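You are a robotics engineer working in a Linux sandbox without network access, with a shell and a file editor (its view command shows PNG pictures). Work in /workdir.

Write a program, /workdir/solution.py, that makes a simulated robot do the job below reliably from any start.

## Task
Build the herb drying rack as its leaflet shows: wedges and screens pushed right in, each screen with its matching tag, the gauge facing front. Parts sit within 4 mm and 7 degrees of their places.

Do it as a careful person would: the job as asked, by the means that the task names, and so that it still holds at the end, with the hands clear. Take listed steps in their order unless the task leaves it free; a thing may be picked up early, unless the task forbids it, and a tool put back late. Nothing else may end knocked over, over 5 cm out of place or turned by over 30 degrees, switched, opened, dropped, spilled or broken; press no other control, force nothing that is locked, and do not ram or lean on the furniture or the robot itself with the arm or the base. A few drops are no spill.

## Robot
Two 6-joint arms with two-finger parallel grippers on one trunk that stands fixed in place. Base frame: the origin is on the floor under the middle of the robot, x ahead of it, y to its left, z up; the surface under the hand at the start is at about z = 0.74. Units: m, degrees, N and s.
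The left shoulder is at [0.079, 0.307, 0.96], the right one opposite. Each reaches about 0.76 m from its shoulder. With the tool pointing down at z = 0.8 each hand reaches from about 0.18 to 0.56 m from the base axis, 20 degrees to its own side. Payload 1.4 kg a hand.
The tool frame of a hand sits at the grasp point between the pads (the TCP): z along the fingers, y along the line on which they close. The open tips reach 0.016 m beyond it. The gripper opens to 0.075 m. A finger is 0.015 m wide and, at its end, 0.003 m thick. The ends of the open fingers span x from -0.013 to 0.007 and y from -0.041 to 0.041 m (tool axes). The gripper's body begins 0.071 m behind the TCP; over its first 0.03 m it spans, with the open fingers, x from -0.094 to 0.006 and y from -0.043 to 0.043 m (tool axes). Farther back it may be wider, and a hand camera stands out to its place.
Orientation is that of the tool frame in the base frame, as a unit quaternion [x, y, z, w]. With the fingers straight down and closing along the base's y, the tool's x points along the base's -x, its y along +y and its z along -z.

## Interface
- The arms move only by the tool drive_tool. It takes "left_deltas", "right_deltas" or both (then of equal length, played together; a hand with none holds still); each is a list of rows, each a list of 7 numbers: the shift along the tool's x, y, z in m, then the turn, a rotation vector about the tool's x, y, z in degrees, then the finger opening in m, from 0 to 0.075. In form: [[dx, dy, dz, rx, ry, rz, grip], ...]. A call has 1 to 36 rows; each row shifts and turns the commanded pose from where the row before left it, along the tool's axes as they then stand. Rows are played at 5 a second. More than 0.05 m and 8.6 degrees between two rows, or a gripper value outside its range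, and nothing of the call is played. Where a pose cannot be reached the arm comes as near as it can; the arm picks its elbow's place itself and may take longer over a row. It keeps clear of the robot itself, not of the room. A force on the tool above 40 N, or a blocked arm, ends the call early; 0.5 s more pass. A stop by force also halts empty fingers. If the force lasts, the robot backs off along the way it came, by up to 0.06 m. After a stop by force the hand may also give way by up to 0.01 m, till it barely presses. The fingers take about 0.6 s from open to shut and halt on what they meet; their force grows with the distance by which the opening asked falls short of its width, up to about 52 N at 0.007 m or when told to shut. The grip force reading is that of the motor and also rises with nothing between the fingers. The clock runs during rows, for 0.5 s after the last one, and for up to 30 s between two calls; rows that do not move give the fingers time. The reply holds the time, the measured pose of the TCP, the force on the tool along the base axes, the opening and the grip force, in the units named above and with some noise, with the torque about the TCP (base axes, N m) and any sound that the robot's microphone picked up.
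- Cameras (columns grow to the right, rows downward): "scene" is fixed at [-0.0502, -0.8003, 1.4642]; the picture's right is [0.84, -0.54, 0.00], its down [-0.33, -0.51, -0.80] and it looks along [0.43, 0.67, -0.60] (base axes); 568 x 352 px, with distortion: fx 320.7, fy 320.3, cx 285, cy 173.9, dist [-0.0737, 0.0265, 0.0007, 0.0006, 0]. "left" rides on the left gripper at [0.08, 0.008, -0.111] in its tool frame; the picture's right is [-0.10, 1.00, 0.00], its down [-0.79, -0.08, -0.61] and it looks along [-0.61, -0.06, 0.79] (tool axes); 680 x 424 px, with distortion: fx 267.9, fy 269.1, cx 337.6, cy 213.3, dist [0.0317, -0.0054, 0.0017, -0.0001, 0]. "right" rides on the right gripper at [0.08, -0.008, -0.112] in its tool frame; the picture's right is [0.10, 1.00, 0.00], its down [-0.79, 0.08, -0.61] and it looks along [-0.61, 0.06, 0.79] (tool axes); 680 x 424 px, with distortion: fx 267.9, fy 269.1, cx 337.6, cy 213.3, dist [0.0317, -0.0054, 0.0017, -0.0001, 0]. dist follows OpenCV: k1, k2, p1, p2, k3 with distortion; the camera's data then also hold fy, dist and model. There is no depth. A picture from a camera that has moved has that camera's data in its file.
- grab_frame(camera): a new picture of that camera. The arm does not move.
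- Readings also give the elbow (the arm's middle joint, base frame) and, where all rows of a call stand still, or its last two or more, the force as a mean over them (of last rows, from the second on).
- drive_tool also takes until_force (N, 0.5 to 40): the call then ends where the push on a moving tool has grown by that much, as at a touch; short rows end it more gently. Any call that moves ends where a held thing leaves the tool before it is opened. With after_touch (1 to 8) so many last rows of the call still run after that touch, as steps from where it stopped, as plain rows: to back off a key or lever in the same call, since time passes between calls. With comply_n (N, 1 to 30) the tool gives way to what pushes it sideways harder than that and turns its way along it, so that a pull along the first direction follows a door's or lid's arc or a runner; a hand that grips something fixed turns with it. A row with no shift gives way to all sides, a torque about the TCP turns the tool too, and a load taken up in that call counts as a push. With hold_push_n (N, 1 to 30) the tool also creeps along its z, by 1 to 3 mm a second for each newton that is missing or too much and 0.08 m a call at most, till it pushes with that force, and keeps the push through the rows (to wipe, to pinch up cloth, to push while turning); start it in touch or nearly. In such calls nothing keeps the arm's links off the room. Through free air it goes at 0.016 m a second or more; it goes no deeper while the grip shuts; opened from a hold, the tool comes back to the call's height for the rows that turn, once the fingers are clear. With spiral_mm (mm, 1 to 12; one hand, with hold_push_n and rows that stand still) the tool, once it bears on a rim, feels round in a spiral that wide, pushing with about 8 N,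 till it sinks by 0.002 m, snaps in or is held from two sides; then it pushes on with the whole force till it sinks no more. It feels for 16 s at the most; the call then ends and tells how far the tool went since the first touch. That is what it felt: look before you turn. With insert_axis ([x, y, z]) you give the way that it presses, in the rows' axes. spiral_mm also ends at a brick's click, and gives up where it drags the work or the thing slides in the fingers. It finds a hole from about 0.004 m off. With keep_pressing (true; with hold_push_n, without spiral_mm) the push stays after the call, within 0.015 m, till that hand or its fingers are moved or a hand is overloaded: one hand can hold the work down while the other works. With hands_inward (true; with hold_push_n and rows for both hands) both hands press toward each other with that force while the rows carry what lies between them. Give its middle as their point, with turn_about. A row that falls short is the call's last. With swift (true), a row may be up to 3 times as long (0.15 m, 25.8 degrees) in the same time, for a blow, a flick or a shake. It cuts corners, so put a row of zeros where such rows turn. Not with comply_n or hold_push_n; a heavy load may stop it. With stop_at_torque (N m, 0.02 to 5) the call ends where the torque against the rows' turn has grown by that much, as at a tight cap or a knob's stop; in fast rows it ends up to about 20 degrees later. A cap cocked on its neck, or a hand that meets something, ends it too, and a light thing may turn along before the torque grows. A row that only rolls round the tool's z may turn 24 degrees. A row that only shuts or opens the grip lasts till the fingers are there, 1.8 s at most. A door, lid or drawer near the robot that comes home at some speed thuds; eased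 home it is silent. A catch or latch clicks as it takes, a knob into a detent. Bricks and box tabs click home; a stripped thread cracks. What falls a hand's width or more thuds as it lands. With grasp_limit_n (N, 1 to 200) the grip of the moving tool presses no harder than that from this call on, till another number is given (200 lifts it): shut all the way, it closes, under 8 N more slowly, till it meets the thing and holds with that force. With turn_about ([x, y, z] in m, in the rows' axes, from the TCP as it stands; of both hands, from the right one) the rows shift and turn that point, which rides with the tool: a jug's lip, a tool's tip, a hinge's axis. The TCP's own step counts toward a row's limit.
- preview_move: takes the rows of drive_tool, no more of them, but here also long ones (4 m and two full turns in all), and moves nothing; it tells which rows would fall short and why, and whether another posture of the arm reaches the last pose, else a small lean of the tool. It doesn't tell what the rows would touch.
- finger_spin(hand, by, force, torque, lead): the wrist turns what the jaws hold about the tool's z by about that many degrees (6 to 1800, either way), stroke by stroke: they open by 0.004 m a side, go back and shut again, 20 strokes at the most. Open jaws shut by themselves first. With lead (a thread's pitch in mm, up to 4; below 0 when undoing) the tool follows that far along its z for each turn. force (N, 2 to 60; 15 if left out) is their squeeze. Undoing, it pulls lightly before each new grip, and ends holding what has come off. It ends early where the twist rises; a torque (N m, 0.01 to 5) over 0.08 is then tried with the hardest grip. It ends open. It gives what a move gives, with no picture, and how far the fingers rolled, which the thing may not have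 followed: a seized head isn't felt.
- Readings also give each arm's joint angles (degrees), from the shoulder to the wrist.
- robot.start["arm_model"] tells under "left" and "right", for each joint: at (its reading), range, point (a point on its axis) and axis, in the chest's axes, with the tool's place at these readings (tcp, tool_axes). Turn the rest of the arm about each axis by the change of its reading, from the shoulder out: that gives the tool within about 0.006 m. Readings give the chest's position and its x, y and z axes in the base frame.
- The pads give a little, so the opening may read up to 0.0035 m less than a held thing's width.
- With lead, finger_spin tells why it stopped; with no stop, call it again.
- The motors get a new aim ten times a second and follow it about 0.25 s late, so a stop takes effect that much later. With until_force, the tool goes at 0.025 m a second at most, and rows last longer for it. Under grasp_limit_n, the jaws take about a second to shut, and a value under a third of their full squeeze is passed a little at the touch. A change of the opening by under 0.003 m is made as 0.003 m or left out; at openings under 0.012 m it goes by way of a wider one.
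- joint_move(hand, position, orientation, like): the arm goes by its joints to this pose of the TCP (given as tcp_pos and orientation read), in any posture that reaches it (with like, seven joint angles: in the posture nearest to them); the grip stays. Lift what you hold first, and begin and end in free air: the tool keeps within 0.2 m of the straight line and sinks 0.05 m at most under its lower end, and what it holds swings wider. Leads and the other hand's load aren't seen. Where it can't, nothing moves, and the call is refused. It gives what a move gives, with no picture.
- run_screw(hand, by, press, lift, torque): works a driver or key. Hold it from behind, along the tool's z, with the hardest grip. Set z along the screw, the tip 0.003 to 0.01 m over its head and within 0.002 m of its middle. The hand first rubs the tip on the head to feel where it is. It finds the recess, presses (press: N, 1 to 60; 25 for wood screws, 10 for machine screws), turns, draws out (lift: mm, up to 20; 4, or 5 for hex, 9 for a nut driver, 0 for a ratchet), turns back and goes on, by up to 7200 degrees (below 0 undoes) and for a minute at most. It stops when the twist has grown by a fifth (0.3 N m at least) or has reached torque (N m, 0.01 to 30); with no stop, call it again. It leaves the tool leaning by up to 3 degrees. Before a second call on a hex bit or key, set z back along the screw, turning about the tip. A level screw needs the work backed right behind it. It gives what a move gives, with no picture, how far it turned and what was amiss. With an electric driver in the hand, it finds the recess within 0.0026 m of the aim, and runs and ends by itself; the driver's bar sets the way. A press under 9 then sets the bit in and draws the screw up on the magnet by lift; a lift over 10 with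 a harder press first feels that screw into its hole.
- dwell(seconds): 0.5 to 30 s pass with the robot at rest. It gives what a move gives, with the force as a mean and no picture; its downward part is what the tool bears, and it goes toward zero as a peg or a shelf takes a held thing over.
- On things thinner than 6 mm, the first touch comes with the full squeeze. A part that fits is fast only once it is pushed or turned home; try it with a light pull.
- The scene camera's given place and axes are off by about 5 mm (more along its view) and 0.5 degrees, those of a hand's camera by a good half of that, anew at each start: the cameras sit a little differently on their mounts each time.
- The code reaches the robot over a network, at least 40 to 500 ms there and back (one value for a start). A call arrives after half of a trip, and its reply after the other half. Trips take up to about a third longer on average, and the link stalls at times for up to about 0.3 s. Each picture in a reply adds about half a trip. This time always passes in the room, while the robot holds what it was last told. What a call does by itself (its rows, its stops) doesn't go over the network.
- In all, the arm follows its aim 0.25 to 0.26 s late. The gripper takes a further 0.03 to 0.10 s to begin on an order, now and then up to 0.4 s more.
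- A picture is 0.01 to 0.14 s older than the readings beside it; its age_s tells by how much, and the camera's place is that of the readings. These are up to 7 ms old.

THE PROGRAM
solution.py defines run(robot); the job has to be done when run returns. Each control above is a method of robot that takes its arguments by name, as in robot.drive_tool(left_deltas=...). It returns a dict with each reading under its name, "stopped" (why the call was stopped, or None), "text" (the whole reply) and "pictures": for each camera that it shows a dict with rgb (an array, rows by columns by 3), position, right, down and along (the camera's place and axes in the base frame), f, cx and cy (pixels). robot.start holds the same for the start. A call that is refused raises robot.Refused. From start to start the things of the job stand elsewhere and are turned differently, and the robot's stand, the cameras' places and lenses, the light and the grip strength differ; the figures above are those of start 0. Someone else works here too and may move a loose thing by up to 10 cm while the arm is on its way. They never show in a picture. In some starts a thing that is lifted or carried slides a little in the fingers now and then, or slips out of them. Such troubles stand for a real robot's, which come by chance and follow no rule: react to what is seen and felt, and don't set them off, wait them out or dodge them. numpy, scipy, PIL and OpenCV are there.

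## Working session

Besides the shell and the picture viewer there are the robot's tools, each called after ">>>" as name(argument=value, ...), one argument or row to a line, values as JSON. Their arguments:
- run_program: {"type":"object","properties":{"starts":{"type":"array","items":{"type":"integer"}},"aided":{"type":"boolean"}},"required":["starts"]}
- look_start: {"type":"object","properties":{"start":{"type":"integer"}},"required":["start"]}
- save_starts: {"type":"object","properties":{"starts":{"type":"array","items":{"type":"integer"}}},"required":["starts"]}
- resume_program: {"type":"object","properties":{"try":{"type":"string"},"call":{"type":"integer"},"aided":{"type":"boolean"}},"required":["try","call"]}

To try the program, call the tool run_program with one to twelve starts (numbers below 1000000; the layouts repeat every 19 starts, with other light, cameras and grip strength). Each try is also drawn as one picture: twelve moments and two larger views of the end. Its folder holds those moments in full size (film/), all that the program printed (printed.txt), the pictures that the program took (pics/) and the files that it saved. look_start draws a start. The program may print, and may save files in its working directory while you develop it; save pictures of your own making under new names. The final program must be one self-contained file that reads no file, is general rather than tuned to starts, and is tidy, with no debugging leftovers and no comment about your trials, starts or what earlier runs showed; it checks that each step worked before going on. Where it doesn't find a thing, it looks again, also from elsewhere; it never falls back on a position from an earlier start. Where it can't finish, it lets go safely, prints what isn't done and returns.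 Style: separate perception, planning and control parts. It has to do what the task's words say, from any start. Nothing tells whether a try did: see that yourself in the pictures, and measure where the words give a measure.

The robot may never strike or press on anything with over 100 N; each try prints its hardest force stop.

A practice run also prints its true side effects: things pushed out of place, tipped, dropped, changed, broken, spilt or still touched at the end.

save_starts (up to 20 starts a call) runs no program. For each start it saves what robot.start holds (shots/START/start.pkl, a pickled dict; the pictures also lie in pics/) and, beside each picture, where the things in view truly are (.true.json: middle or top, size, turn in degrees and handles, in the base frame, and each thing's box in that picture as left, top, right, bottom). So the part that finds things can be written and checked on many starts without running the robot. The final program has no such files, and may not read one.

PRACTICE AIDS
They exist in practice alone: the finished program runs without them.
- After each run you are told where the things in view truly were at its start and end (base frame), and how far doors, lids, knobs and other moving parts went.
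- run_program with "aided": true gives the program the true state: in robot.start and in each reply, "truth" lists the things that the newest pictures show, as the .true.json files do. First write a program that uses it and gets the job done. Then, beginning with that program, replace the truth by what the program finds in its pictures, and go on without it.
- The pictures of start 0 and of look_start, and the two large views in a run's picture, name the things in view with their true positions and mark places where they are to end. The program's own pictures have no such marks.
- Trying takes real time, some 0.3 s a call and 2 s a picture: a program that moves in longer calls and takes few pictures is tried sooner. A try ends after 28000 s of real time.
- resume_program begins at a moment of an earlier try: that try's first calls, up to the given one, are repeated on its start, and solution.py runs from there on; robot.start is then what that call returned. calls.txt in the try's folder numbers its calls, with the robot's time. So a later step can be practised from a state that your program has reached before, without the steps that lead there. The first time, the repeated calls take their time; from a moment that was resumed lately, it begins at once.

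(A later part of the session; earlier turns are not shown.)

```bash
cd /workdir; cat src/44_world.py
```

```text
# ==================================================================================================
# Perception: fitting the estimate to pictures
# ==================================================================================================

USUAL_BOARD = shift_mm(445, -40, 752)
BOARD_SPREAD = spread((60, 90, 1), (0.02, 0.02, 5))
SEARCH_ABOVE = 2.5          # pixels of doubt from which edges are no longer matched without a search
EDGE_SIGMAS = (2.5, 2, 1.6, 1.3, 1, 1, 0.8, 0.8)
SURELY_THERE, LIKELY_THERE, HARDLY_THERE = 0.85, 0.6, 0.3
GOOD_FIT = 0.35
GOOD_PICTURE = 0.4
TELLING_EXTENT = 120        # pixels of edges, fewer of which can't tell one pose from another
LARGE_EXTENT = 300
FRESH_GRIP = spread((1.5, 0.5, 1.5), (0.5, 2.5, 0.5))
LIGHT_GRIP = spread((1.2, 0.5, 1.2), (0.5, 0.7, 0.5))
RACK_SHIFT = spread((8, 8, 0), (0, 0, 4))
HEAVY_SLIDE = spread((7, 0.2, 7), (0.2, 12, 0.2))
LIGHT_SLIDE = spread((7, 0.2, 7), (0.2, 0.4, 0.2))
SINKING = 2.3               # so many times farther a part may slide down than in other ways
EDGE_ON = 3 * MM            # a large face whose plane is this near to a camera matches any single line


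def slide_axes(arm):
    """Axes between the pads, in those of the tool, whose z is the steepest way down along them."""
    return PAD @ turn(Y, np.arctan2(-arm.pose[2, 0], -arm.pose[2, 2]))


def read_tool(reply, side):
    return make_pose(reply[side + "_tcp_pos"], Rotation.from_quat(reply[side + "_orientation"]).as_matrix())


def read_joints(reply, side):
    return solve_joints(invert(ARM_ROOTS[side]) @ read_tool(reply, side))


def hand_hulls(opening):
    """The faces of convex solids that cover a hand's fingers and body."""
    fingers = [(hull + opening / 2 * Y) * (1, side, 1) for hull in FINGER_HULLS for side in (1, -1)]
    return [np.unique(ConvexHull(points).equations.round(6), axis=0) - (0, 0, 0, 0.7 * MM)
            for points in [box_corners(HAND_BODY), *fingers]]


@dataclass
class Fit:
    """How a body's expected look agrees with a picture; extent is its visible edges in pixels."""
    edges: float
    colour: float
    extent: float

    @property
    def score(self):
        return min(self.edges + max(0.4 * self.colour, 0.25 * self.colour), 2 * self.edges)

    @staticmethod
    def joined(fits):
        extent = sum(fit.extent for fit in fits)
        edges, colour = sum(np.array([fit.edges, fit.colour]) * fit.extent for fit in fits) / max(extent, 1)
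        return Fit(edges, colour, extent)


class Sight:
    """Everything that can hide something from an arm's camera, as it stands at one moment."""

    def __init__(self, world, arm):
        self.lens, self.mount = world.lenses[arm], arm.camera.value
        self.bodies = [(body.shape, invert(body.pose)) for body in world.bodies if body.known]
        other = world.other_arm(arm)
        self.own_hulls, self.other_hulls = hand_hulls(arm.opening), hand_hulls(other.opening)
        self.other_tool = other.pose
        behind_hand = (SPHERE_LINKS != 6) | (SPHERE_RADII != HAND_BODY_SPHERE)
        self.spheres = sphere_centres(other.links_at(other.joints))[behind_hand], SPHERE_RADII[behind_hand]

    def behind_arms(self, camera, points):
        hidden = spheres_hide(camera[:3, 3], points, *self.spheres)
        for tool, hulls in ((camera @ invert(self.mount), self.own_hulls), (self.other_tool, self.other_hulls)):
            eye, local = place_of(invert(tool), camera[:3, 3]), transform(invert(tool), points)
            for planes in hulls:
                hidden |= hull_hides(eye, local, planes)
        return hidden

    def behind_bodies(self, camera, points):
        points, hidden = points + 1.5 * MM * unit(camera[:3, 3] - points), np.zeros(len(points), bool)
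        for shape, back in self.bodies:
            eye, local = place_of(back, camera[:3, 3]), transform(back, points)
            near = boxes_hide(eye, local, shape.bounds) & ~hidden
            hidden[near] = boxes_hide(eye, local[near], shape.boxes)
        return hidden

    def sees(self, camera, points, free=None):
        """Which points are in view; a picture's free pixels may stand in for the arms."""
        local = transform(invert(camera), points)
        seen = self.lens.shows(local)
        if seen.any():
            seen[seen] = ~self.behind_arms(camera, points[seen]) if free is None else free.take(self.lens.cells(local[seen]))
            seen[seen] = ~self.behind_bodies(camera, points[seen])
        return seen

    def visible(self, camera, body, samples, free=None):
        return samples[self.sees(camera, transform(body.pose, samples.lifted()), free)]

    def hidden_sketch(self, camera, body):
        return [self.behind_bodies(camera, transform(body.pose, samples.lifted())) for samples, _ in body.shape.sketch]

    def free_pixels(self, camera):
        lens = self.lens
        grid = np.stack(np.meshgrid(np.arange(1.5, lens.width, 4), np.arange(1.5, lens.height, 4)), -1)
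        hidden = self.behind_arms(camera, transform(camera, lens.rays(grid).reshape(-1, 3))).reshape(grid.shape[:2])
        hidden = cv2.resize(hidden.astype(np.uint8), (lens.width, lens.height), interpolation=cv2.INTER_NEAREST)
        return lens.usable & (hidden == 0)


class World:
    """What is believed about the robot and the things, and how pictures improve that."""

    def __init__(self, start):
        self.estimate = Estimate()
        self.rng = np.random.default_rng(0)
        self.robot = self.estimate.add(Frame(None, invert(USUAL_BOARD)), np.zeros(6))
        self.estimate.loosen(self.robot, BOARD_SPREAD, np.eye(4))
        self.arms, self.lenses = [Arm(side, self.robot) for side in SIDES], {}
        for arm in self.arms:
            data = start["pictures"][arm.side]
            axes = Rotation.from_matrix(np.column_stack([data["right"], data["down"], data["along"]])).as_matrix()
            arm.camera.value = invert(read_tool(start, arm.side)) @ make_pose(data["position"], axes)
            self.estimate.add_arm(arm)
            arm.joints, self.lenses[arm] = read_joints(start, arm.side), Lens(data)
        self.board = Body("work board", board_shape())
        self.bodies = [self.board]
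        self.base = self.add(Body("rack base", base_shape(), None, BASE_PLACE), spread((0.7, 0.7, 0.1), (0, 0, 0.2)))
        self.searching = True           # whether there may be parts in places that aren't known
        self.disturbed = False          # whether the rack has been touched
        self.seats = leaflet_seats()
        self.parts = [self.add(Part(seat.kind), np.zeros(6)) for seat in self.seats]

    def add(self, body, spreads):
        self.bodies.append(body)
        return self.estimate.add(body, spreads)

    def lose(self, part):
        """Takes a part, and all that it holds, to be no longer where it was."""
        for other in self.held_by(part):
            self.lose(other)
        if part.seat is not None:
            part.seat.part, part.seat.done = None, False
        part.value, part.lost_at = part.pose, part.centre
        part.parent, part.seat, part.known = None, None, False

    def holders_of(self, seat):
        return [holder.part for holder in seat.holders] or [self.base]

    def held_by(self, part):
        return [other for other in self.parts if other.seat is not None and part.seat in other.seat.holders]

    def other_arm(self, arm):
        return next(other for other in self.arms if other is not arm)

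    def load_of(self, arm):
        return next((body for body in self.bodies if body.parent is arm), None)

    @property
    def rack(self):
        return [self.base, *(part for part in self.parts if part.seat and not part.held)]

    def sway_modes(self):
        """The groups of seated parts that lean together, each with the change of all unknowns for a radian."""
        seated = self.rack[1:]
        frames = [part for part in seated if not part.seat.holders]
        for group in [seated] if len(seated) > len(frames) else [[frame] for frame in frames]:
            mode = np.zeros(self.estimate.size)
            for part in (part for part in group if len(part.seat.holders) != 1):
                _, y, z = part.pose[:3, 3]
                twist = (0, SWAY_PIVOT, -y, 1, 0, 0) if part in frames else (0, SWAY_PIVOT - z, 0, 0, 0, 0)
                mode[part.slot] = adjoint(invert(part.pose)) @ (twist - part.jacobian(len(mode)) @ mode)
            yield group, mode

    def doubt_seating(self, part, distance):
        """Allows for a part having moved in its seat, above all along its way."""
        self.estimate.loosen(part, distance * np.pad(np.abs(part.kind.way) + 0.1, (0, 3), constant_values=1.3), part.pose)

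    def touch_rack(self):
        """Allows for the rack, and what slides in it, having been moved a little."""
        self.disturbed = True
        self.estimate.loosen(self.base, 0.05 * RACK_SHIFT, self.base.pose)
        for part in self.rack[1:]:
            self.doubt_seating(part, 0.5 * MM * part.kind.slides)
        for _, mode in self.sway_modes():
            self.estimate.covariance += (0.2 * DEG) ** 2 * np.outer(mode, mode)

    def picture(self, arm, rgb):
        return Picture(rgb, self.lenses[arm], arm, Sight(self, arm).free_pixels(arm.camera.pose))

    def fit_of(self, picture, body, sight=None):
        sight, camera = sight or Sight(self, picture.arm), picture.pose
        edges, faces = (sight.visible(camera, body, samples, picture.free).moved(body.pose)
                        for samples in (body.shape.edges, body.shape.sketch[1][0]))
        if len(edges) < 8:
            return Fit(0.0, 0.0, 0.0)
        _, normals, _, _, along = edge_geometry(picture.lens, camera, edges)
        bins = direction_bins(normals[:, 0], normals[:, 1])
        evidence = picture.edge_evidence(bins, transform(invert(camera), edges.points), 1)
        colour = sum(picture.paint_evidence(paint, transform(invert(camera), faces.points[faces.labels == paint]), 1).sum()
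                     for paint in np.unique(faces.labels))
        return Fit(evidence @ along / along.sum(), colour / max(len(faces), 5), along.sum() * body.shape.spacing)

    def _doubt(self, arm, edges, covariance):
        """By how many pixels edges may lie from where they are expected, at one standard deviation."""
        rows = edge_geometry(self.lenses[arm], arm.camera.pose, edges)[2]
        return float(np.sqrt(np.percentile(((rows @ covariance) * rows).sum(1), 80)))

    def _search(self, picture, sight, bodies, covariance, doubt):
        """The move, in the board's frame, that best lays a rigid group of bodies on a picture."""
        picture.pose, axes = picture.arm.camera.pose, make_pose(bodies[0].centre)
        mapping = adjoint(invert(axes))
        root = np.linalg.cholesky(mapping @ covariance @ mapping.T + 1e-12 * np.eye(6))
        placed = [(body.shape, invert(axes) @ body.pose, sight.hidden_sketch(picture.pose, body)) for body in bodies]
        gain = 400 if bodies[0] is self.board else 50 / bodies[0].shape.radius

        def score(rows, sigma):
            changes = axes @ twist_pose(rows @ root.T)
            fit = sum(match_scores(shape, changes @ pose, picture, sigma, hidden) * shape.radius for shape, pose, hidden in placed)
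            return gain * fit - 0.5 * (rows ** 2).sum(1)

        coarsest = max(doubt, 5) if bodies[0] is self.board else 5
        sigmas = [sigma for sigma in (16, 8, 4, 2) if sigma < coarsest for _ in range(4)]
        samples = self.rng.normal(size=(int(np.clip(500 * doubt, 2000, 8000)), 6))
        best = climb_peaks(score, samples, np.full(6, 0.8), sigmas + [2, 2], self.rng, 2 * len(sigmas) - 4)[0][0]
        return axes @ twist_pose(root @ best) @ invert(axes)

    def _rough_fit(self, picture, sight, bodies, values, correction, forced):
        """Searches for a group of bodies, led by the first, if its place in the picture is in doubt;
        returns the new correction."""
        arm, estimate, frame = picture.arm, self.estimate, bodies[0]
        edges = [sight.visible(arm.camera.pose, body, body.shape.sketch[0][0]).moved(body.pose) for body in bodies]
        bodies, edges = [b for b, e in zip(bodies, edges) if len(e) > 15 or b is self.board], Samples.joined(edges)
        if not bodies or len(edges) < 15:
            return correction
        unknowns = slice(0, estimate.size) if frame is self.board else frame.slot
        prior = estimate.covariance[unknowns, unknowns]
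        jacobian = estimate.relative_jacobian(frame, arm.camera)[:, unknowns]
        covariance = jacobian @ prior @ jacobian.T
        doubt = self._doubt(arm, edges, covariance)
        if doubt < SEARCH_ABOVE and not forced:
            return correction
        change = self._search(picture, sight, bodies, covariance * (4 if forced else 1), doubt)
        wanted, correction = invert(arm.camera.pose) @ change @ frame.pose, correction.copy()
        for _ in range(4):
            jacobian = estimate.relative_jacobian(frame, arm.camera, frame.pose)[:, unknowns]
            missing = pose_twist(invert(frame.pose) @ arm.camera.pose @ wanted) + jacobian @ correction[unknowns]
            correction[unknowns] = prior @ jacobian.T @ np.linalg.solve(jacobian @ prior @ jacobian.T + 1e-10 * np.eye(6), missing)
            estimate.apply(values, correction)
        return correction

    def _fit_edges(self, picture, bodies, forced):
        """Moves all unknowns to where the bodies' edges lie on the picture's; returns their covariance."""
        arm, estimate = picture.arm, self.estimate
        values, correction, sight = estimate.values(), np.zeros(estimate.size), Sight(self, arm)
        for body in bodies:
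            group = [b for b in bodies if not b.held] if body is self.board else [body]
            correction = self._rough_fit(picture, sight, group, values, correction, forced and body is self.board)
        for step, sigma in enumerate(EDGE_SIGMAS):
            if step % 4 == 0:
                sight = Sight(self, arm)
                seen = [(body, sight.visible(arm.camera.pose, body, body.shape.edges)) for body in bodies]
            information, pull = np.zeros((estimate.size, estimate.size)), np.zeros(estimate.size)
            for body, edges in seen:
                if len(edges) >= 8:
                    matrix, vector = edge_equations(picture, arm.camera.pose, body, edges, sigma)
                    jacobian = estimate.relative_jacobian(body, arm.camera)
                    information += jacobian.T @ matrix @ jacobian
                    pull += jacobian.T @ vector
            covariance = estimate.narrowed(information)
            correction = covariance @ (pull + information @ correction)
            estimate.apply(values, correction)
        picture.pose = arm.camera.pose
        return covariance

    def _match(self, picture):
        """Fits the estimate to a picture.  Bodies that aren't where they were thought to be are left
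        out.  Sets picture.fits, and returns whether the picture could be matched at all."""
        values, bodies = self.estimate.values(), [body for body in self.bodies if body.known]
        forced = False
        for _ in range(4):
            covariance = self._fit_edges(picture, bodies, forced)
            sight = Sight(self, picture.arm)
            fits = {body: self.fit_of(picture, body, sight) for body in bodies}
            picture.fits.update(fits)
            matched = Fit.joined(fits.values()).edges > GOOD_PICTURE
            astray = [body for body in bodies[1:] if fits[body].extent and fits[body].score < GOOD_FIT]
            if matched and not astray:
                self.estimate.covariance = covariance
                return True
            self.estimate.apply(values, np.zeros(self.estimate.size))
            if forced and not matched and not astray:
                break
            if matched or forced:
                bodies = [body for body in bodies if body not in astray]
            forced = not matched
        picture.pose = picture.arm.camera.pose
        return False

    def _mode_scores(self, picture, group, modes):
        """Rates rows of amounts of some changes of the unknowns by how well a group of bodies then fits a picture."""
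        sight = Sight(self, picture.arm)
        placed = [(body.shape, body.pose, modes @ body.jacobian(self.estimate.size).T, sight.hidden_sketch(picture.pose, body))
                  for body in group]
        return lambda rows, sigma: sum(shape.radius * match_scores(shape, twist_pose(rows @ twists) @ pose, picture, sigma, hidden)
                                       for shape, pose, twists, hidden in placed)

    def _follow_sway(self, picture):
        """Leans the seated parts to where a picture shows them."""
        angles = np.linspace(-5, 5, 81) * DEG
        for group, mode in self.sway_modes():
            angle = angles[np.argmax(self._mode_scores(picture, group, mode[None])(angles[:, None], 2) - 0.1 * np.abs(angles))]
            self.estimate.apply(self.estimate.values(), angle * mode)
            self.estimate.covariance += (0.1 * DEG + min(abs(angle), 0.3 * DEG)) ** 2 * np.outer(mode, mode)

    def _follow_rack(self, picture):
        """Slides the base over the board to where a picture shows the rack."""
        modes = np.vstack([(np.eye(self.estimate.size)[self.base.slot] * RACK_SHIFT[:, None])[RACK_SHIFT > 0],
                           *(2 * DEG * mode for _, mode in self.sway_modes())])
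        fit = self._mode_scores(picture, [body for body in self.rack if not body.shape.small], modes)
        samples = self.rng.normal(size=(6000, len(modes))) * self.rng.choice([0.3, 1], (6000, len(modes)))
        rows, _ = climb_peaks(lambda rows, sigma: fit(rows, sigma) - 0.002 * length(rows), samples, np.full(len(modes), 0.4),
                              [8, 4, 4, 4, 2, 2, 2, 2], self.rng, 8)
        self.estimate.apply(self.estimate.values(), rows[0] @ modes)
        self.estimate.covariance += 0.1 ** 2 * modes.T @ modes

    def _drawn_value(self, picture, part):
        """A pose along its seat in which a picture shows a part, if that is clearly not its own, or None."""
        mode, shifts = np.zeros(self.estimate.size), np.arange(-25, 10, 0.5) * MM
        mode[part.slot] = np.pad(part.kind.way, (0, 3))
        group = [part, *(other for other in self.held_by(part) if not other.held)]
        shift = shifts[np.argmax(self._mode_scores(picture, group, mode[None])(shifts[:, None], 2) - 0.2 * np.abs(shifts))]
        return part.value @ make_pose(shift * part.kind.way) if abs(shift) > 1.2 * MM else None

    def _redraw(self, part, value):
        part.value = value
        self.doubt_seating(part, 1 * MM)

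    def _slid_value(self, picture, part, slide):
        """A pose between the fingers that looks unlike a held part's own and explains a picture clearly better, or None."""
        def twists(rows):
            return rows * slide * (1 + (SINKING - 1) * (rows > 0) * (0, 0, 1, 0, 0, 0))

        def values(rows):
            return axes @ twist_pose(twists(rows)) @ invert(axes) @ part.value

        def score(rows, sigma):
            poses = values(rows)
            heights = np.tile(place_of(invert(poses), eye), 2) - part.shape.bounds
            edge_on = np.exp(-(heights / EDGE_ON) ** 2).sum(1) * (not part.shape.small)
            along_sight = np.abs(twists(rows)[:, :3] @ unit(place_of(invert(axes), eye)))
            risen = np.maximum((poses @ part.grip.tool @ PAD - PAD)[:, :3, 3] @ tool[2, :3] - 2 * MM, 0)
            oddness = 0.01 * length(rows) + (0.01 * along_sight + 0.04 * risen) / MM + 0.5 * edge_on
            return match_scores(part.shape, tool @ poses, picture, sigma) - oddness

        def pixels(value):
            return picture.lens.pixels(transform(invert(picture.arm.camera.value) @ value, part.shape.probes))

        eye, tool, axes = picture.arm.camera.value[:3, 3], picture.arm.pose, slide_axes(picture.arm)
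        samples = self.rng.normal(size=(30000, 6)) * self.rng.choice([0.3, 1], (30000, 6))
        rows, scores = climb_peaks(score, samples, np.array([0.3, 2, 0.2, 2, 0.2, 2]), [4, 2, 2, 2, 2, 2, 2], self.rng, 16)
        unlike = np.percentile(length(pixels(values(rows[0])) - pixels(part.value)), 70) > SEARCH_ABOVE
        return values(rows[0]) if unlike and scores[0] > score(np.zeros((1, 6)), 2)[0] + 0.06 else None

    def doubt_grip(self, part, seen):
        """Allows for a held part having slid: if its own hand's camera has seen it, only along that line of sight."""
        arm = part.parent
        if seen:
            sight = make_pose(part.centre, aligning(Z, unit(part.centre - arm.camera.pose[:3, 3])))
            self.estimate.loosen(part, spread((0, 0, 4 if part.shape.small else 1), 0), sight)
        else:
            slide = LIGHT_SLIDE if part.shape.small else HEAVY_SLIDE * (1, 1, SINKING, 1, 1, 1)
            self.estimate.loosen(part, 0.7 * slide, arm.pose @ slide_axes(arm))

    def _reconsider(self, picture, belief, change, bodies, least):
        """Matches a picture anew after a change to the belief before it, and keeps that if some bodies fit clearly better."""
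        former = self.estimate.belief(), picture.matched, dict(picture.fits)
        self.estimate.restore(belief)
        picture.pose = picture.arm.camera.pose
        change()
        changed = self.estimate.belief()
        picture.matched = self._match(picture)
        before, after = (Fit.joined([fits[body] for body in bodies]).score for fits in (former[2], picture.fits))
        if after > max(before + 0.05, least):
            return changed
        self.estimate.restore(former[0])
        picture.pose, picture.matched, picture.fits = picture.arm.camera.pose, *former[1:]
        return belief

    def fuse(self, picture):
        """Improves the estimate with a new picture, which may show that a part has slid in its seat or in
        the fingers, or that the rack has moved."""
        def fits_badly(body):
            return picture.fits[body].extent > LARGE_EXTENT and not (picture.matched and picture.fits[body].score > LIKELY_THERE)

        self._follow_sway(picture)
        belief, held = self.estimate.belief(), self.load_of(picture.arm)
        picture.matched = self._match(picture)
        for part in self.rack[1:]:
            value = self._drawn_value(picture, part) if picture.matched and part.kind.slides and fits_badly(part) else None
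            if value is not None:
                belief = self._reconsider(picture, belief, partial(self._redraw, part, value), [part], GOOD_PICTURE)
        if self.disturbed and any(map(fits_badly, self.rack)):
            belief = self._reconsider(picture, belief, partial(self._follow_rack, picture), list(picture.fits), 0.0)
        if held is not None and held.seat is None and not 0 < picture.fits[held].extent < TELLING_EXTENT:
            turned = not held.shape.small and picture.fits[held].edges < LIKELY_THERE
            value = self._slid_value(picture, held, HEAVY_SLIDE if turned else LIGHT_SLIDE)
            if value is not None:
                regrip = partial(self.estimate.reset, held, held.parent, value, FRESH_GRIP if turned else LIGHT_GRIP, held.parent.pose @ PAD)
                self._reconsider(picture, belief, regrip, [held], LIKELY_THERE)

    def lay_on(self, pictures, part, pose, spreads):
        """Takes a part to lie near a pose, fits it to earlier pictures, and returns how well they show it."""
        axes, row, information = make_pose(place_of(pose, part.shape.centre)), np.zeros(6), np.eye(6)
        root = adjoint(axes) * spreads
        part.parent, part.value, part.known = None, pose, True
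        sight = Sight(self, self.arms[0])
        seen = [(picture, sight.visible(picture.pose, part, part.shape.edges, picture.free)) for picture in pictures]
        for sigma in EDGE_SIGMAS:
            information, pull = np.eye(6), -row
            for picture, edges in seen:
                if len(edges) >= 8:
                    matrix, vector = edge_equations(picture, picture.pose, part, edges, sigma)
                    information, pull = information + root.T @ matrix @ root, pull + root.T @ vector
            row = row + np.linalg.solve(information, pull)
            part.value = axes @ twist_pose(spreads * row) @ invert(axes) @ pose
        self.estimate.reset(part, None, part.value, spreads * np.minimum(0.3 + 2 * np.sqrt(np.diag(np.linalg.inv(information))), 1), axes)
        sight = Sight(self, self.arms[0])
        return Fit.joined([self.fit_of(picture, part, sight) for picture in pictures])
```

```bash
cd /workdir; cat src/42_picture.py | sed -n 150,267p; cat dev/t52.py
```

```text
            for direction in np.arange(EDGE_BINS) * np.pi / EDGE_BINS:
                edges.put(indices, strength * np.exp(11 * (np.cos(2 * (angle - direction)) - 1)))
                near, around = blurred(edges, sigma, step), blurred(edges, 8 + 3 * sigma, step)
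                maps.append(packed(np.log((floor + near) / (floor + around)) * free))
            self._maps[sigma] = np.array(maps)
        maps = self._maps[sigma]
        return maps.take(bins * maps[0].size + self.lens.cells(points, step)) * np.float32(EVIDENCE_UNIT)

    @cached_property
    def _hsv(self):
        return cv2.cvtColor(coarser(self.light, 2) ** np.float32(1 / GAMMA), cv2.COLOR_RGB2HSV)

    def paint_evidence(self, paint, points, sigma, spot=False):
        """For points in the camera's axes, from -1 to 1, whether they have a paint's colour.  For a
        mere spot of it, wide stretches of that colour count for little."""
        step, key = max(2, map_step(sigma)), (paint, sigma, spot)
        if key not in self._maps:
            hue, hue_tolerance, saturation, saturation_tolerance = PAINTS[paint]
            hues, saturations, values = cv2.split(self._hsv)
            off = np.square(np.square(((hues - hue + 180) % 360 - 180) / hue_tolerance))
            off += np.square(np.square((saturations - saturation) / saturation_tolerance))
            evidence = (2 / (1 + off) - 1) * np.clip((values - 0.03) / 0.07, 0, 1) * coarser(self.free, 2)
            evidence[(evidence < 0) & (values > WASHED_OUT * values.max())] *= 0.15
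            if spot:
                evidence -= np.clip(1.5 * blurred(np.maximum(evidence, 0), 16, 1) - 0.4, 0, 1) * (evidence > 0)
            self._maps[key] = packed(blurred(evidence, sigma / 2, step // 2) * (coarser(self.free, step) > 0.9))
        return self._maps[key].take(self.lens.cells(points, step)) * np.float32(EVIDENCE_UNIT)


def edge_geometry(lens, camera, edges):
    """For edge samples in the board's frame: pixels, normals in the picture, how each sample moves
    along its normal with a twist of its body, and pixels per metre across and along the edge."""
    local = edges.moved(invert(camera))
    depth = np.maximum(local.points[:, 2:], 1e-3)
    slopes = local.points[:, :2] / depth
    tangents = (local.ways[:, :2] - slopes * local.ways[:, 2:]) * lens.focal / depth
    normals = unit(tangents)[:, ::-1] * (-1, 1)
    pushes = np.column_stack([normals, -(normals * slopes).sum(1)]) * lens.focal / depth @ camera[:3, :3].T
    return (lens.pixels(local.points), normals, np.hstack([pushes, np.cross(edges.points, pushes)]),
            length(pushes), length(tangents))


def edge_weights(trust, lines, across_scale, along_pixels):
    """Weights of edge samples, such that a whole line counts no more than its model is worth."""
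    weights = trust * np.minimum(along_pixels / 3, 1) / 0.5 ** 2
    line_variance = 0.25 ** 2 + (0.2 * MM * across_scale) ** 2
    return weights / (1 + 0.5 * line_variance * np.bincount(lines, weights)[lines])


def edge_information(lens, camera, edges, rows, weights):
    """The matrix that takes edge offsets to the pull on a body's twist.  Glare and blur make things look
    a little larger or smaller than they are, so size is allowed to tell only so much about distance."""
    middle = edges.points.mean(0)
    sight, size = middle - camera[:3, 3], max(length(edges.points - middle).mean(), 3 * MM)
    swelling = rows[:, :3] @ sight * length(sight) * SIZE_DOUBT / (lens.focal * size)
    weighted = rows.T * weights
    return weighted - np.outer(weighted @ swelling, weights * swelling) / (1 + weights @ swelling ** 2)


def edge_equations(picture, camera, body, edges, sigma):
    """The normal equations for the twist that would lay edges of a body on those of a picture."""
    edges = edges.moved(body.pose)
    pixels, normals, rows, across, along = edge_geometry(picture.lens, camera, edges)
    offsets, trust = picture.edge_offsets(pixels, normals, sigma)
    weights = edge_weights(trust, edges.labels, across, along * body.shape.spacing) / max(1, sigma) ** 2
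    pulls = edge_information(picture.lens, camera, edges, rows, weights)
    return pulls @ rows, pulls @ offsets


def applied(matrices, vectors):
    """Each of many matrices times each of many vectors, with the components on the last axis."""
    products = matrices.reshape(-1, vectors.shape[1]).astype(np.float32) @ vectors.T.astype(np.float32)
    return np.swapaxes(products.reshape(len(matrices), -1, len(vectors)), 1, 2)


def match_scores(shape, poses, picture, sigma, hidden=(False, False)):
    """How well a shape, at each of many poses, explains the edges and colours of a picture.  hidden
    marks edge and face samples to leave out.  The more blurred the picture, the fewer samples are used."""
    every = 1 + sigma // 2
    (edges, edges_seen), (faces, faces_seen) = ((samples[::every], (seen & ~np.asarray(out))[:, ::every])
                                                for (samples, seen), out in zip(shape.sketch, hidden))
    placed = invert(picture.pose) @ poses
    views = np.argmax((invert(placed)[:, :3, 3] - shape.centre).astype(np.float32) @ VIEW_DIRECTIONS.T, 1)
    rotations = placed[:, :3, :3]
    carried = np.concatenate([rotations, np.cross(placed[:, :3, 3:], rotations, axis=1)], 2)[:, :2]
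    normals = applied(carried, np.hstack([np.cross(edges.points, edges.ways), edges.ways]))
    points = applied(placed[:, :3], np.pad(edges.points, ((0, 0), (0, 1)), constant_values=1))
    evidence = picture.edge_evidence(direction_bins(normals[..., 0], normals[..., 1]), points, sigma)
    scores = (evidence * edges_seen[views]).mean(1)
    for paint in np.unique(faces.labels):
        painted = faces.labels == paint
        points = applied(placed[:, :3], np.pad(faces.points[painted], ((0, 0), (0, 1)), constant_values=1))
        evidence = picture.paint_evidence(paint, points, sigma, shape.small) * faces_seen[:, painted][views]
        scores += COLOUR_WEIGHT * evidence.sum(1) / len(faces)
    return scores


def climb_peaks(score, samples, widths, sigmas, rng, peaks, size=14, children=60):
    """Finds separate peaks of a score, starting from rows of parameters.  Each peak gets a small
    population that evolves while the pictures are blurred less and less; weak peaks drop out.
    widths are the parameters' rough peak widths.  Returns the best rows and their scores."""
    scores = np.concatenate([score(chunk, sigmas[0]) for chunk in np.array_split(samples, 1 + len(samples) // 1500)])
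    seeds = []
    while len(seeds) < peaks and np.isfinite(scores).any():
        seeds.append(samples[scores.argmax()])
        scores[length((samples - seeds[-1]) / widths) < 1.5] = -np.inf
    groups = np.array(seeds)[:, None] + 0.6 * widths * rng.normal(size=(len(seeds), children, len(widths)))
    groups[:, 0] = seeds
    for number, sigma in enumerate(sigmas):
        scores = score(groups.reshape(-1, len(widths)), sigma).reshape(groups.shape[:2])
        kept = np.argsort(-scores.max(1))[:max(3, int(peaks * 0.85 ** number))]
        best = np.take_along_axis(groups[kept], np.argsort(-scores[kept], 1)[:, :size, None], 1)
        picks = best[np.arange(len(best))[:, None], rng.integers(size, size=(3, len(best), children))]
        trials = (picks[0] + best[:, :1]) / 2 + rng.uniform(0.3, 1.1, picks.shape[1:3] + (1,)) * (picks[1] - picks[2])
        groups = np.concatenate([best, trials], 1)
    return best[:, 0], scores[kept].max(1)


import sys; exec(open('/workdir/dev/rp.py').read().split("if __name")[0]); _os.chdir('/workdir/v'); _D.save=False; _D.out=open('/dev/null','w')
for a in sys.argv[1:]:
    run,n=a.split(':'); out=[]
    for seed in range(3):
        w,arm,pic=load(run.replace('_','_start'),int(n)); w.rng=np.random.default_rng(seed); p=[p for p in w.parts if p.held][0]; v=p.value; w.fuse(pic)
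        d=pose_twist(invert(PAD)@p.value@invert(v)@PAD); out.append('%s r%.0f e%.2f'%(p.parent.pose[:3,:3]@d[:3]/MM,d[4]/DEG,pic.fits[p].edges))
    print(a,*out)
```

```bash
cd /workdir; cat src/74_handle.py src/78_build.py
```

```text
# ==================================================================================================
# Task: taking, carrying and fitting parts
# ==================================================================================================

FINGERTIPS = np.array([[0, 0, 10]]) * MM
NUDGED = spread((1.2, 1.2, 0.2), (0.2, 0.2, 1.5))
SET_DOWN = spread((2.5, 2.5, 0.2), (0.2, 0.2, 2))
SHAKEN = spread(0.2, 0.15)
SEEKING_FORCE, SEATING_FORCE = 0.8, 3.0     # newtons
SQUEEZES = (5, 8, 11, 15, 19, 24, 30, 38, NO_FORCE_LIMIT)
ENTERED = 3 * MM                            # a part that is this far past the mouth has found its way in
AT_THE_END = 1.5 * MM
OFF_COURSE = 4.5 * MM


def grip_spread(part):
    return LIGHT_GRIP if part.shape.small else FRESH_GRIP


class Handler:
    """Moves single parts."""

    def __init__(self, scout):
        self.scout, self.rig, self.world = scout, scout.rig, scout.world

    def reach(self, part, transfer):
        """Brings the open fingers round a part."""
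        arm, rig, opening = transfer.arm, self.rig, transfer.grip.width + SPARE_OPENING
        postures, in_part = arm.joints_for(transfer.source.tool_poses(transfer.grip)), invert(part.pose) @ transfer.source.pose
        rig.set_fingers(arm, min(rig.orders[arm].opening, opening))
        rig.travel(arm, postures[0], postures)
        rig.set_fingers(arm, opening)
        self.world.estimate.loosen(part, SHAKEN if part.parent else NUDGED, make_pose(part.centre))
        if not self.scout.sees(arm, part) and part.parent is None:
            self.world.lose(part)
            raise Setback(f"the {part.name} isn't where it was")
        tool = part.pose @ in_part @ transfer.grip.tool
        rig.settle(arm, tool @ make_pose(-0.8 * transfer.grip.approach * Z), FINGERTIPS, 1.8 * MM, tool[:3, 2])
        rig.settle(arm, tool, FINGERTIPS, 1 * MM)

    def grasp(self, part, transfer):
        arm, grip = transfer.arm, transfer.grip
        self.reach(part, transfer)
        self.rig.shut_fingers(arm)
        if not self.holds(arm, grip):
            raise Setback(f"the fingers did not close on the {part.name}")
        error = pose_twist(invert(arm.pose @ PAD) @ part.pose @ grip.tool @ PAD) * (1, 0, 1, 0, 1, 0)
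        self.world.estimate.reset(part, arm, PAD @ twist_pose(error) @ invert(grip.tool @ PAD), grip_spread(part), arm.pose @ PAD)
        part.grip = grip

    def take(self, part, transfer):
        self.grasp(part, transfer)
        self.rig.settle(transfer.arm, shifted(transfer.arm.pose, transfer.source.out), FINGERTIPS, 4 * MM)
        self.check_grip(part)

    @staticmethod
    def holds(arm, grip):
        return max(grip.width - 4 * MM, grip.width / 3) < arm.opening < grip.width + 2 * MM

    def check_grip(self, part):
        """Measures how a part sits in the fingers, in which it may have slid; returns whether that was plain to see."""
        if not self.holds(part.parent, part.grip):
            raise Setback(f"the {part.name} is no longer in the hand")
        self.world.estimate.loosen(part, 0.5 * grip_spread(part), part.parent.pose @ PAD)
        return any(self.scout.sees(part.parent, part, TELLING_EXTENT) for _ in range(2))

    def check_way(self, part, station):
        if not workable(self.world, part, station):
            raise Setback(f"the {part.name} has shifted in the fingers")

    def carry(self, part, station):
        """Brings a held part to the free end of a station; returns the postures to be taken there."""
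        self.check_way(part, station)
        postures = part.parent.joints_for(station.tool_poses(present_grip(part)[0]))
        self.rig.travel(part.parent, postures[-1], postures)
        return postures

    def observe(self, course, postures):
        """Has both hands' cameras look at a part's tips and at what they go into."""
        world, part, eyes = self.world, course.part, []
        seen = self.check_grip(part)
        other, tips = world.other_arm(part.parent), transform(part.pose, course.tips)
        for holder in course.holders:
            world.estimate.loosen(holder, SHAKEN, holder.pose)
        world.touch_rack()
        while len(eyes) < 3:
            world.doubt_grip(part, seen and len(eyes) <= part.shape.small)
            question = np.vstack([point_rows(tips) @ world.estimate.relative_jacobian(part, holder) for holder in course.holders])
            worth = measuring_worth(world, {part, *course.holders, world.base}, question)
            self.scout.take_view({other: Space(world, other, other_joints=postures)}, tips.mean(0), (0.13, 0.22), worth, shunned=eyes)
            if self.scout.sees(other, part):
                return
            eyes.append(other.camera.pose[:3, 3])
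        if not seen:
            raise Setback(f"the {part.name} isn't seen in the hand")

    def remaining(self, course):
        """How far a part still has to go; where it may have moved its seat, that takes a look."""
        if course.yielding:
            self.world.touch_rack()
            self.scout.look(self.world.other_arm(course.part.parent))
            if course.astray() > OFF_COURSE and course.part.seat is None:
                self.back_out(course)
                raise Setback(f"the {course.part.name} has missed its seat")
        return course.remaining()

    def seek(self, course, aside):
        """Tries to get a part's tips into the mouth of its seat, aiming a little aside."""
        arm, rig, push = course.part.parent, self.rig, course.push(SEEKING_FORCE)
        aside = aside - (aside @ course.way) * course.way
        for distance, tolerance in ((HOVER, 2 * MM), (2.5 * MM, 0.8 * MM)):
            rig.settle(arm, shifted(course.tool(course.mouth + distance), aside), course.held_tips(), tolerance, course.way)
        for radius in (0, 2.5 * MM, 5 * MM):
            inside = shifted(course.tool(course.mouth - ENTERED), aside + course.give() * course.way)
            if radius:
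                rig.stir(arm, inside, push, radius)
            else:
                rig.glide(arm, inside, push, step=1.5 * MM, rows=6)
            if self.remaining(course) < course.mouth - ENTERED:
                return True
        return False

    def back_out(self, course):
        """Draws a part straight back to where it is clear of its seat."""
        arm, distance = course.part.parent, course.remaining()
        out = (course.pose(course.mouth + HOVER) - course.pose(distance))[:3, 3]
        self.rig.settle(arm, shifted(arm.pose, out), course.held_tips(), 3 * MM)

    def enter(self, course, postures):
        part = course.part
        for doubt in np.array([0, 0.5, 1]) * MM:
            self.observe(course, postures)
            self.check_way(part, course.station)
            if self.seek(course, self.world.rng.normal(0, doubt, 3)):
                return
            self.back_out(course)
        raise Setback(f"the {part.name} does not go in")

    def advance(self, course):
        """Takes a part that has entered as near to the end of its course as it will go."""
        arm, rig, force = course.part.parent, self.rig, SEEKING_FORCE
        while force < SEATING_FORCE + 3 and course.remaining() > AT_THE_END:
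            before, push = course.remaining(), course.push(min(force, SEATING_FORCE))
            distance = max(before - 25 * MM, 0.0)
            rig.glide(arm, course.tool(distance), push, step=3 * MM, rows=3)
            if self.remaining(course) > distance + max(AT_THE_END, (before - distance) / 2):
                force += 1
                rig.stir(arm, course.tool(max(course.remaining() - 5 * MM, 0.0)), push, 3 * MM)
        if not course.short:
            rig.glide(arm, course.tool(0.0), course.push(SEATING_FORCE), rows=4)

    def withdraw(self, arm, opening, distance):
        self.rig.set_fingers(arm, opening)
        self.rig.glide(arm, arm.pose @ make_pose(-distance * Z))
        self.world.touch_rack()

    def leave_in_seat(self, course):
        part, arm, short = course.part, course.part.parent, course.short + course.remaining()
        self.rig.relax(arm)
        assume_seated(self.world, part, course.seat, max(short, 0.0), 1 * MM)
        self.withdraw(arm, arm.opening + SPARE_OPENING, part.grip.approach)
        self.scout.look(arm)

    def insert(self, part, station):
        postures = self.carry(part, station)
        course = Course(self.world, part, station)
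        self.enter(course, postures)
        self.advance(course)
        if course.remaining() > course.mouth / 3:
            self.back_out(course)
            raise Setback(f"the {part.name} is stuck on its way in")
        self.leave_in_seat(course)

    def set_down(self, part, station):
        arm, rig = part.parent, self.rig
        self.carry(part, station)
        self.check_grip(part)
        corners = transform(part.value, part.shape.corners)
        rig.settle(arm, shifted(station.pose, 3 * MM * Z) @ invert(part.value), corners, 1 * MM)
        rig.glide(arm, station.pose @ invert(part.value), (corners.mean(0), -SEEKING_FORCE * Z), rows=4)
        rig.relax(arm)
        self.world.estimate.reset(part, None, shifted(station.pose, (part.pose - station.pose)[:3, 3] * (1, 1, 0)), SET_DOWN)
        self.withdraw(arm, arm.opening + SPARE_OPENING, part.grip.approach)
        if not self.scout.sees(arm, part):
            self.world.lose(part)

    def hand_over(self, part, onward):
        giver, approach = part.parent, part.grip.approach
        self.carry(part, onward.source)
        self.check_grip(part)
        self.grasp(part, replace(onward, source=replace(onward.source, pose=part.pose)))
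        self.rig.relax(giver)
        self.withdraw(giver, giver.opening + SPARE_OPENING, approach)
        self.check_grip(part)

    def move(self, part, transfer):
        """Makes a transfer, and those after it, till the part is let go."""
        if not part.held:
            self.take(part, transfer)
        while transfer.target.in_air:
            transfer = transfer.onward
            self.hand_over(part, transfer)
        (self.insert if transfer.target.seat else self.set_down)(part, transfer.target)

    def push_home(self, part, transfer):
        self.grasp(part, transfer)
        self.scout.look(transfer.arm)
        course = Course(self.world, part, transfer.target)
        self.rig.glide(transfer.arm, course.tool(max(course.remaining(), 0.0)), rows=3)
        self.advance(course)
        self.leave_in_seat(course)

    def squeeze_home(self, part, transfer):
        """Closes the fingers on a wedge's head and the tenon that it goes through, and keeps the rack
        upright by them.  The force rises slowly, as a sudden one tips the wedge and jams it."""
        arm, rig = transfer.arm, self.rig
        self.reach(part, transfer)
        for force in SQUEEZES:
            rig.shut_fingers(arm, force)
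            short = max(arm.opening - WEDGED_WIDTH, 0.0)
            assume_seated(self.world, part, part.seat, short, 1 * MM + short / 4)
            upright = transfer.target.pose @ make_pose(-short / 2 * part.kind.way) @ transfer.grip.tool
            rig.glide(arm, upright, (FINGERTIPS[0], -SEEKING_FORCE * Z))
        rig.shut_fingers(arm, SQUEEZES[1])
        rig.settle(arm, upright, FINGERTIPS, 1 * MM)
        rig.relax(arm)
        self.withdraw(arm, transfer.grip.width, transfer.grip.approach)


# ==================================================================================================
# Task: the steps of the leaflet
# ==================================================================================================

MOST_MOVES = 30             # for one step, counting looks and moves that fail
MOST_ROUNDS = 4
MOST_VAIN_SEARCHES = 5
NEAR_ENOUGH, STRAIGHT_ENOUGH = 2.5 * MM, 5.2 * DEG
LENIENCIES = (1, 1.15, 1.3)     # for a part that has not yet, once, or more often been put right


class Builder:
    """Goes through the steps, checks each, and deals with setbacks."""

    def __init__(self, rig):
        self.rig, self.world, self.scout = rig, rig.world, Scout(rig)
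        self.handler = Handler(self.scout)
        self.attempts, self.troubled = 0, False

    def found_in_seat(self, part, seat):
        world, last_pose, lost_at, part.seat = self.world, part.pose, part.lost_at, seat
        short = misfit(world, part)[0]
        assume_seated(world, part, seat, short * (part.kind.slides and 0 < short < part.kind.depth), 5 * MM)
        part.known = True
        if not self.scout.inspect(part, 3):
            world.estimate.reset(part, None, last_pose, LYING_ASKEW)
            world.lose(part)
            part.lost_at = lost_at
        return part.known

    def locate(self, part, seat):
        """Finds a part that has gone missing.  If that was at its seat, or if it isn't elsewhere, it may be in its seat."""
        home = place_of(seat_pose(self.world, seat), part.shape.centre)
        at_seat = part.lost_at is not None and (seat.vain_searches or length(part.lost_at - home) < part.kind.depth + 2 * HOVER)
        if not (at_seat and self.found_in_seat(part, seat)) and not self.scout.search(part):
            seat.vain_searches += 1
            raise Setback(f"the {part.name} was not found")

    def choose(self, seat):
        """The part to use for a seat and its next transfer, or None for the transfer."""
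        loose = [part for part in self.world.parts if part.kind is seat.kind and part.seat is None]
        plans = [(part, plan_transfer(self.world, part, seat)) for part in loose]
        return min(plans, key=lambda plan: plan[1].cost if plan[1] else np.inf)

    def attempt(self, seat, action, part, transfer):
        if transfer is None:
            if part.parent is None:
                self.world.lose(part)
            raise Setback(f"no way was found to handle the {part.name}")
        self.attempts += 1
        try:
            action(part, transfer)
        except Setback:
            seat.failed_grips += (transfer.grip,)
            for holder in seat.holders:
                holder.done = False
            raise

    def fault(self, part):
        """How badly a part is taken to sit, as a share of what is allowed.  Once the frames are joined,
        their leaning is judged, and put right, at the wedges."""
        short, distance, angle = misfit(self.world, part)
        if part.kind.clamp:
            distance = max(distance, length(sway_at(self.world, part.seat)))
        elif self.world.held_by(part):
            distance = abs(short)
        return max(distance / NEAR_ENOUGH, angle / STRAIGHT_ENOUGH) / LENIENCIES[min(part.seat.corrections, 2)]

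    def sits_right(self, part):
        """Looks at a part in its seat with an open mind about how far it is in, and from a second side if it seems a little off."""
        world = self.world
        world.doubt_seating(part, 2 * MM)
        if not self.scout.inspect(part):
            world.lose(part)
            raise Setback(f"the {part.name} isn't seen in its seat")
        if 1 <= self.fault(part) < 2:
            self.scout.inspect(part, 1, [arm.camera.pose[:3, 3] for arm in world.arms])
        return self.fault(part) < 1

    def put_right(self, part):
        askew = misfit(self.world, part)[2] >= STRAIGHT_ENOUGH * LENIENCIES[1]
        transfer = plan_push(self.world, part) if askew or not part.kind.clamp else None
        if transfer is None and part.kind.clamp:
            self.attempt(part.seat, self.handler.squeeze_home, part, plan_squeeze(self.world, part))
        else:
            self.attempt(part.seat, self.handler.push_home, part, transfer)
        part.seat.corrections += 1

    def set_aside(self, part):
        station = plan_setting_aside(self.world, part)
        if station is None:
            raise Setback(f"there is no place for the {part.name}")
        self.handler.set_down(part, station)

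    def go_on_with(self, part):
        """Makes a new attempt with a part that is still in the hand, if what is to hold it is still in place
        and there is a way to do so."""
        seat, transfer = next(seat for seat in self.world.seats if seat.kind is part.kind and seat.part is None), None
        if all(holder.part for holder in seat.holders):
            for holder in seat.holders:
                holder.done = self.sits_right(holder.part)
            transfer = plan_transfer(self.world, part, seat)
        if transfer is None:
            self.set_aside(part)
        else:
            self.attempt(seat, self.handler.move, part, transfer)

    def next_move(self):
        """Does whatever comes next for a part that is held, or else for the first step that isn't done."""
        seat = next(seat for seat in self.world.seats if not seat.done)
        part, missing = seat.part, [part for part in self.world.parts if part.kind is seat.kind and not part.known]
        held = [part for part in self.world.parts if part.held]
        if held:
            self.go_on_with(held[0])
        elif part is None and missing:
            self.locate(missing[0], seat)
        elif part is None:
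            self.attempt(seat, self.handler.move, *self.choose(seat))
        elif self.sits_right(part):
            seat.done = True
            for holder in seat.holders:
                holder.done = not holder.kind.slides or self.fault(holder.part) < 1
        else:
            self.put_right(part)

    def recover(self):
        """After a setback, finds out what the hands still hold, and opens those that hold nothing to go on with."""
        world, rig = self.world, self.rig
        rig.pause()
        for arm in world.arms:
            part = world.load_of(arm)
            if part is not None and part.seat is not None:
                assume_seated(world, part, part.seat, max(misfit(world, part)[0], 0.0), 2 * MM)
            elif part is not None and not self.handler.holds(arm, part.grip):
                world.lose(part)
            if world.load_of(arm) is None and rig.orders[arm].opening == 0:
                rig.relax(arm)
                rig.set_fingers(arm, arm.opening + SPARE_OPENING + 2 * MM)
        for arm in world.arms:
            if world.load_of(arm) is None:
                rig.park(arm)

    def persist(self, action, finished, most_moves=MOST_MOVES):
        """Repeats an action, whatever its setbacks, till something is finished; returns whether it is."""
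        for _ in range(most_moves):
            if finished():
                break
            try:
                if self.troubled:
                    self.recover()
                action()
                self.troubled = False
            except Setback as setback:
                print(f"Setback: {setback}")
                self.troubled = True
        return finished()

    def go_through_steps(self):
        """Sees to the steps in their order, going back to any that comes into doubt; returns whether all are done."""
        seats = self.world.seats
        for seat in seats:
            seat.done = False
        for steps in (seats[:count + 1] for count in range(len(seats))):
            self.persist(self.next_move, lambda: all(seat.done for seat in steps)
                         or any(seat.vain_searches >= MOST_VAIN_SEARCHES for seat in steps))
            if not all(seat.done for seat in steps):
                return False
        return True

    def build(self):
        """Builds the rack, and then goes over it till a whole round finds nothing to put right."""
        if self.persist(self.scout.survey, lambda: not self.world.searching, 4):
            for _ in range(MOST_ROUNDS):
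                attempts = self.attempts
                if not self.go_through_steps() or self.attempts == attempts:
                    break

    def clear_hand(self, arm):
        part = self.world.load_of(arm)
        if part is not None:
            self.set_aside(part)
        self.rig.park(arm)

    def clear_hands(self):
        """Puts down what is still held, and raises the hands away from the work."""
        waiting = list(self.world.arms)

        def clear_next():
            waiting.reverse()
            self.clear_hand(waiting[-1])
            waiting.pop()

        return self.persist(clear_next, lambda: not waiting, 8)


def run(robot):
    builder = Builder(Rig(robot, World(robot.start)))
    builder.build()
    undone = [seat.name for seat in builder.world.seats if not seat.done] + ["clearing the hands"] * (not builder.clear_hands())
    print("Not done, or not seen to be right: " + ", ".join(undone) if undone else "The rack is built.")
```

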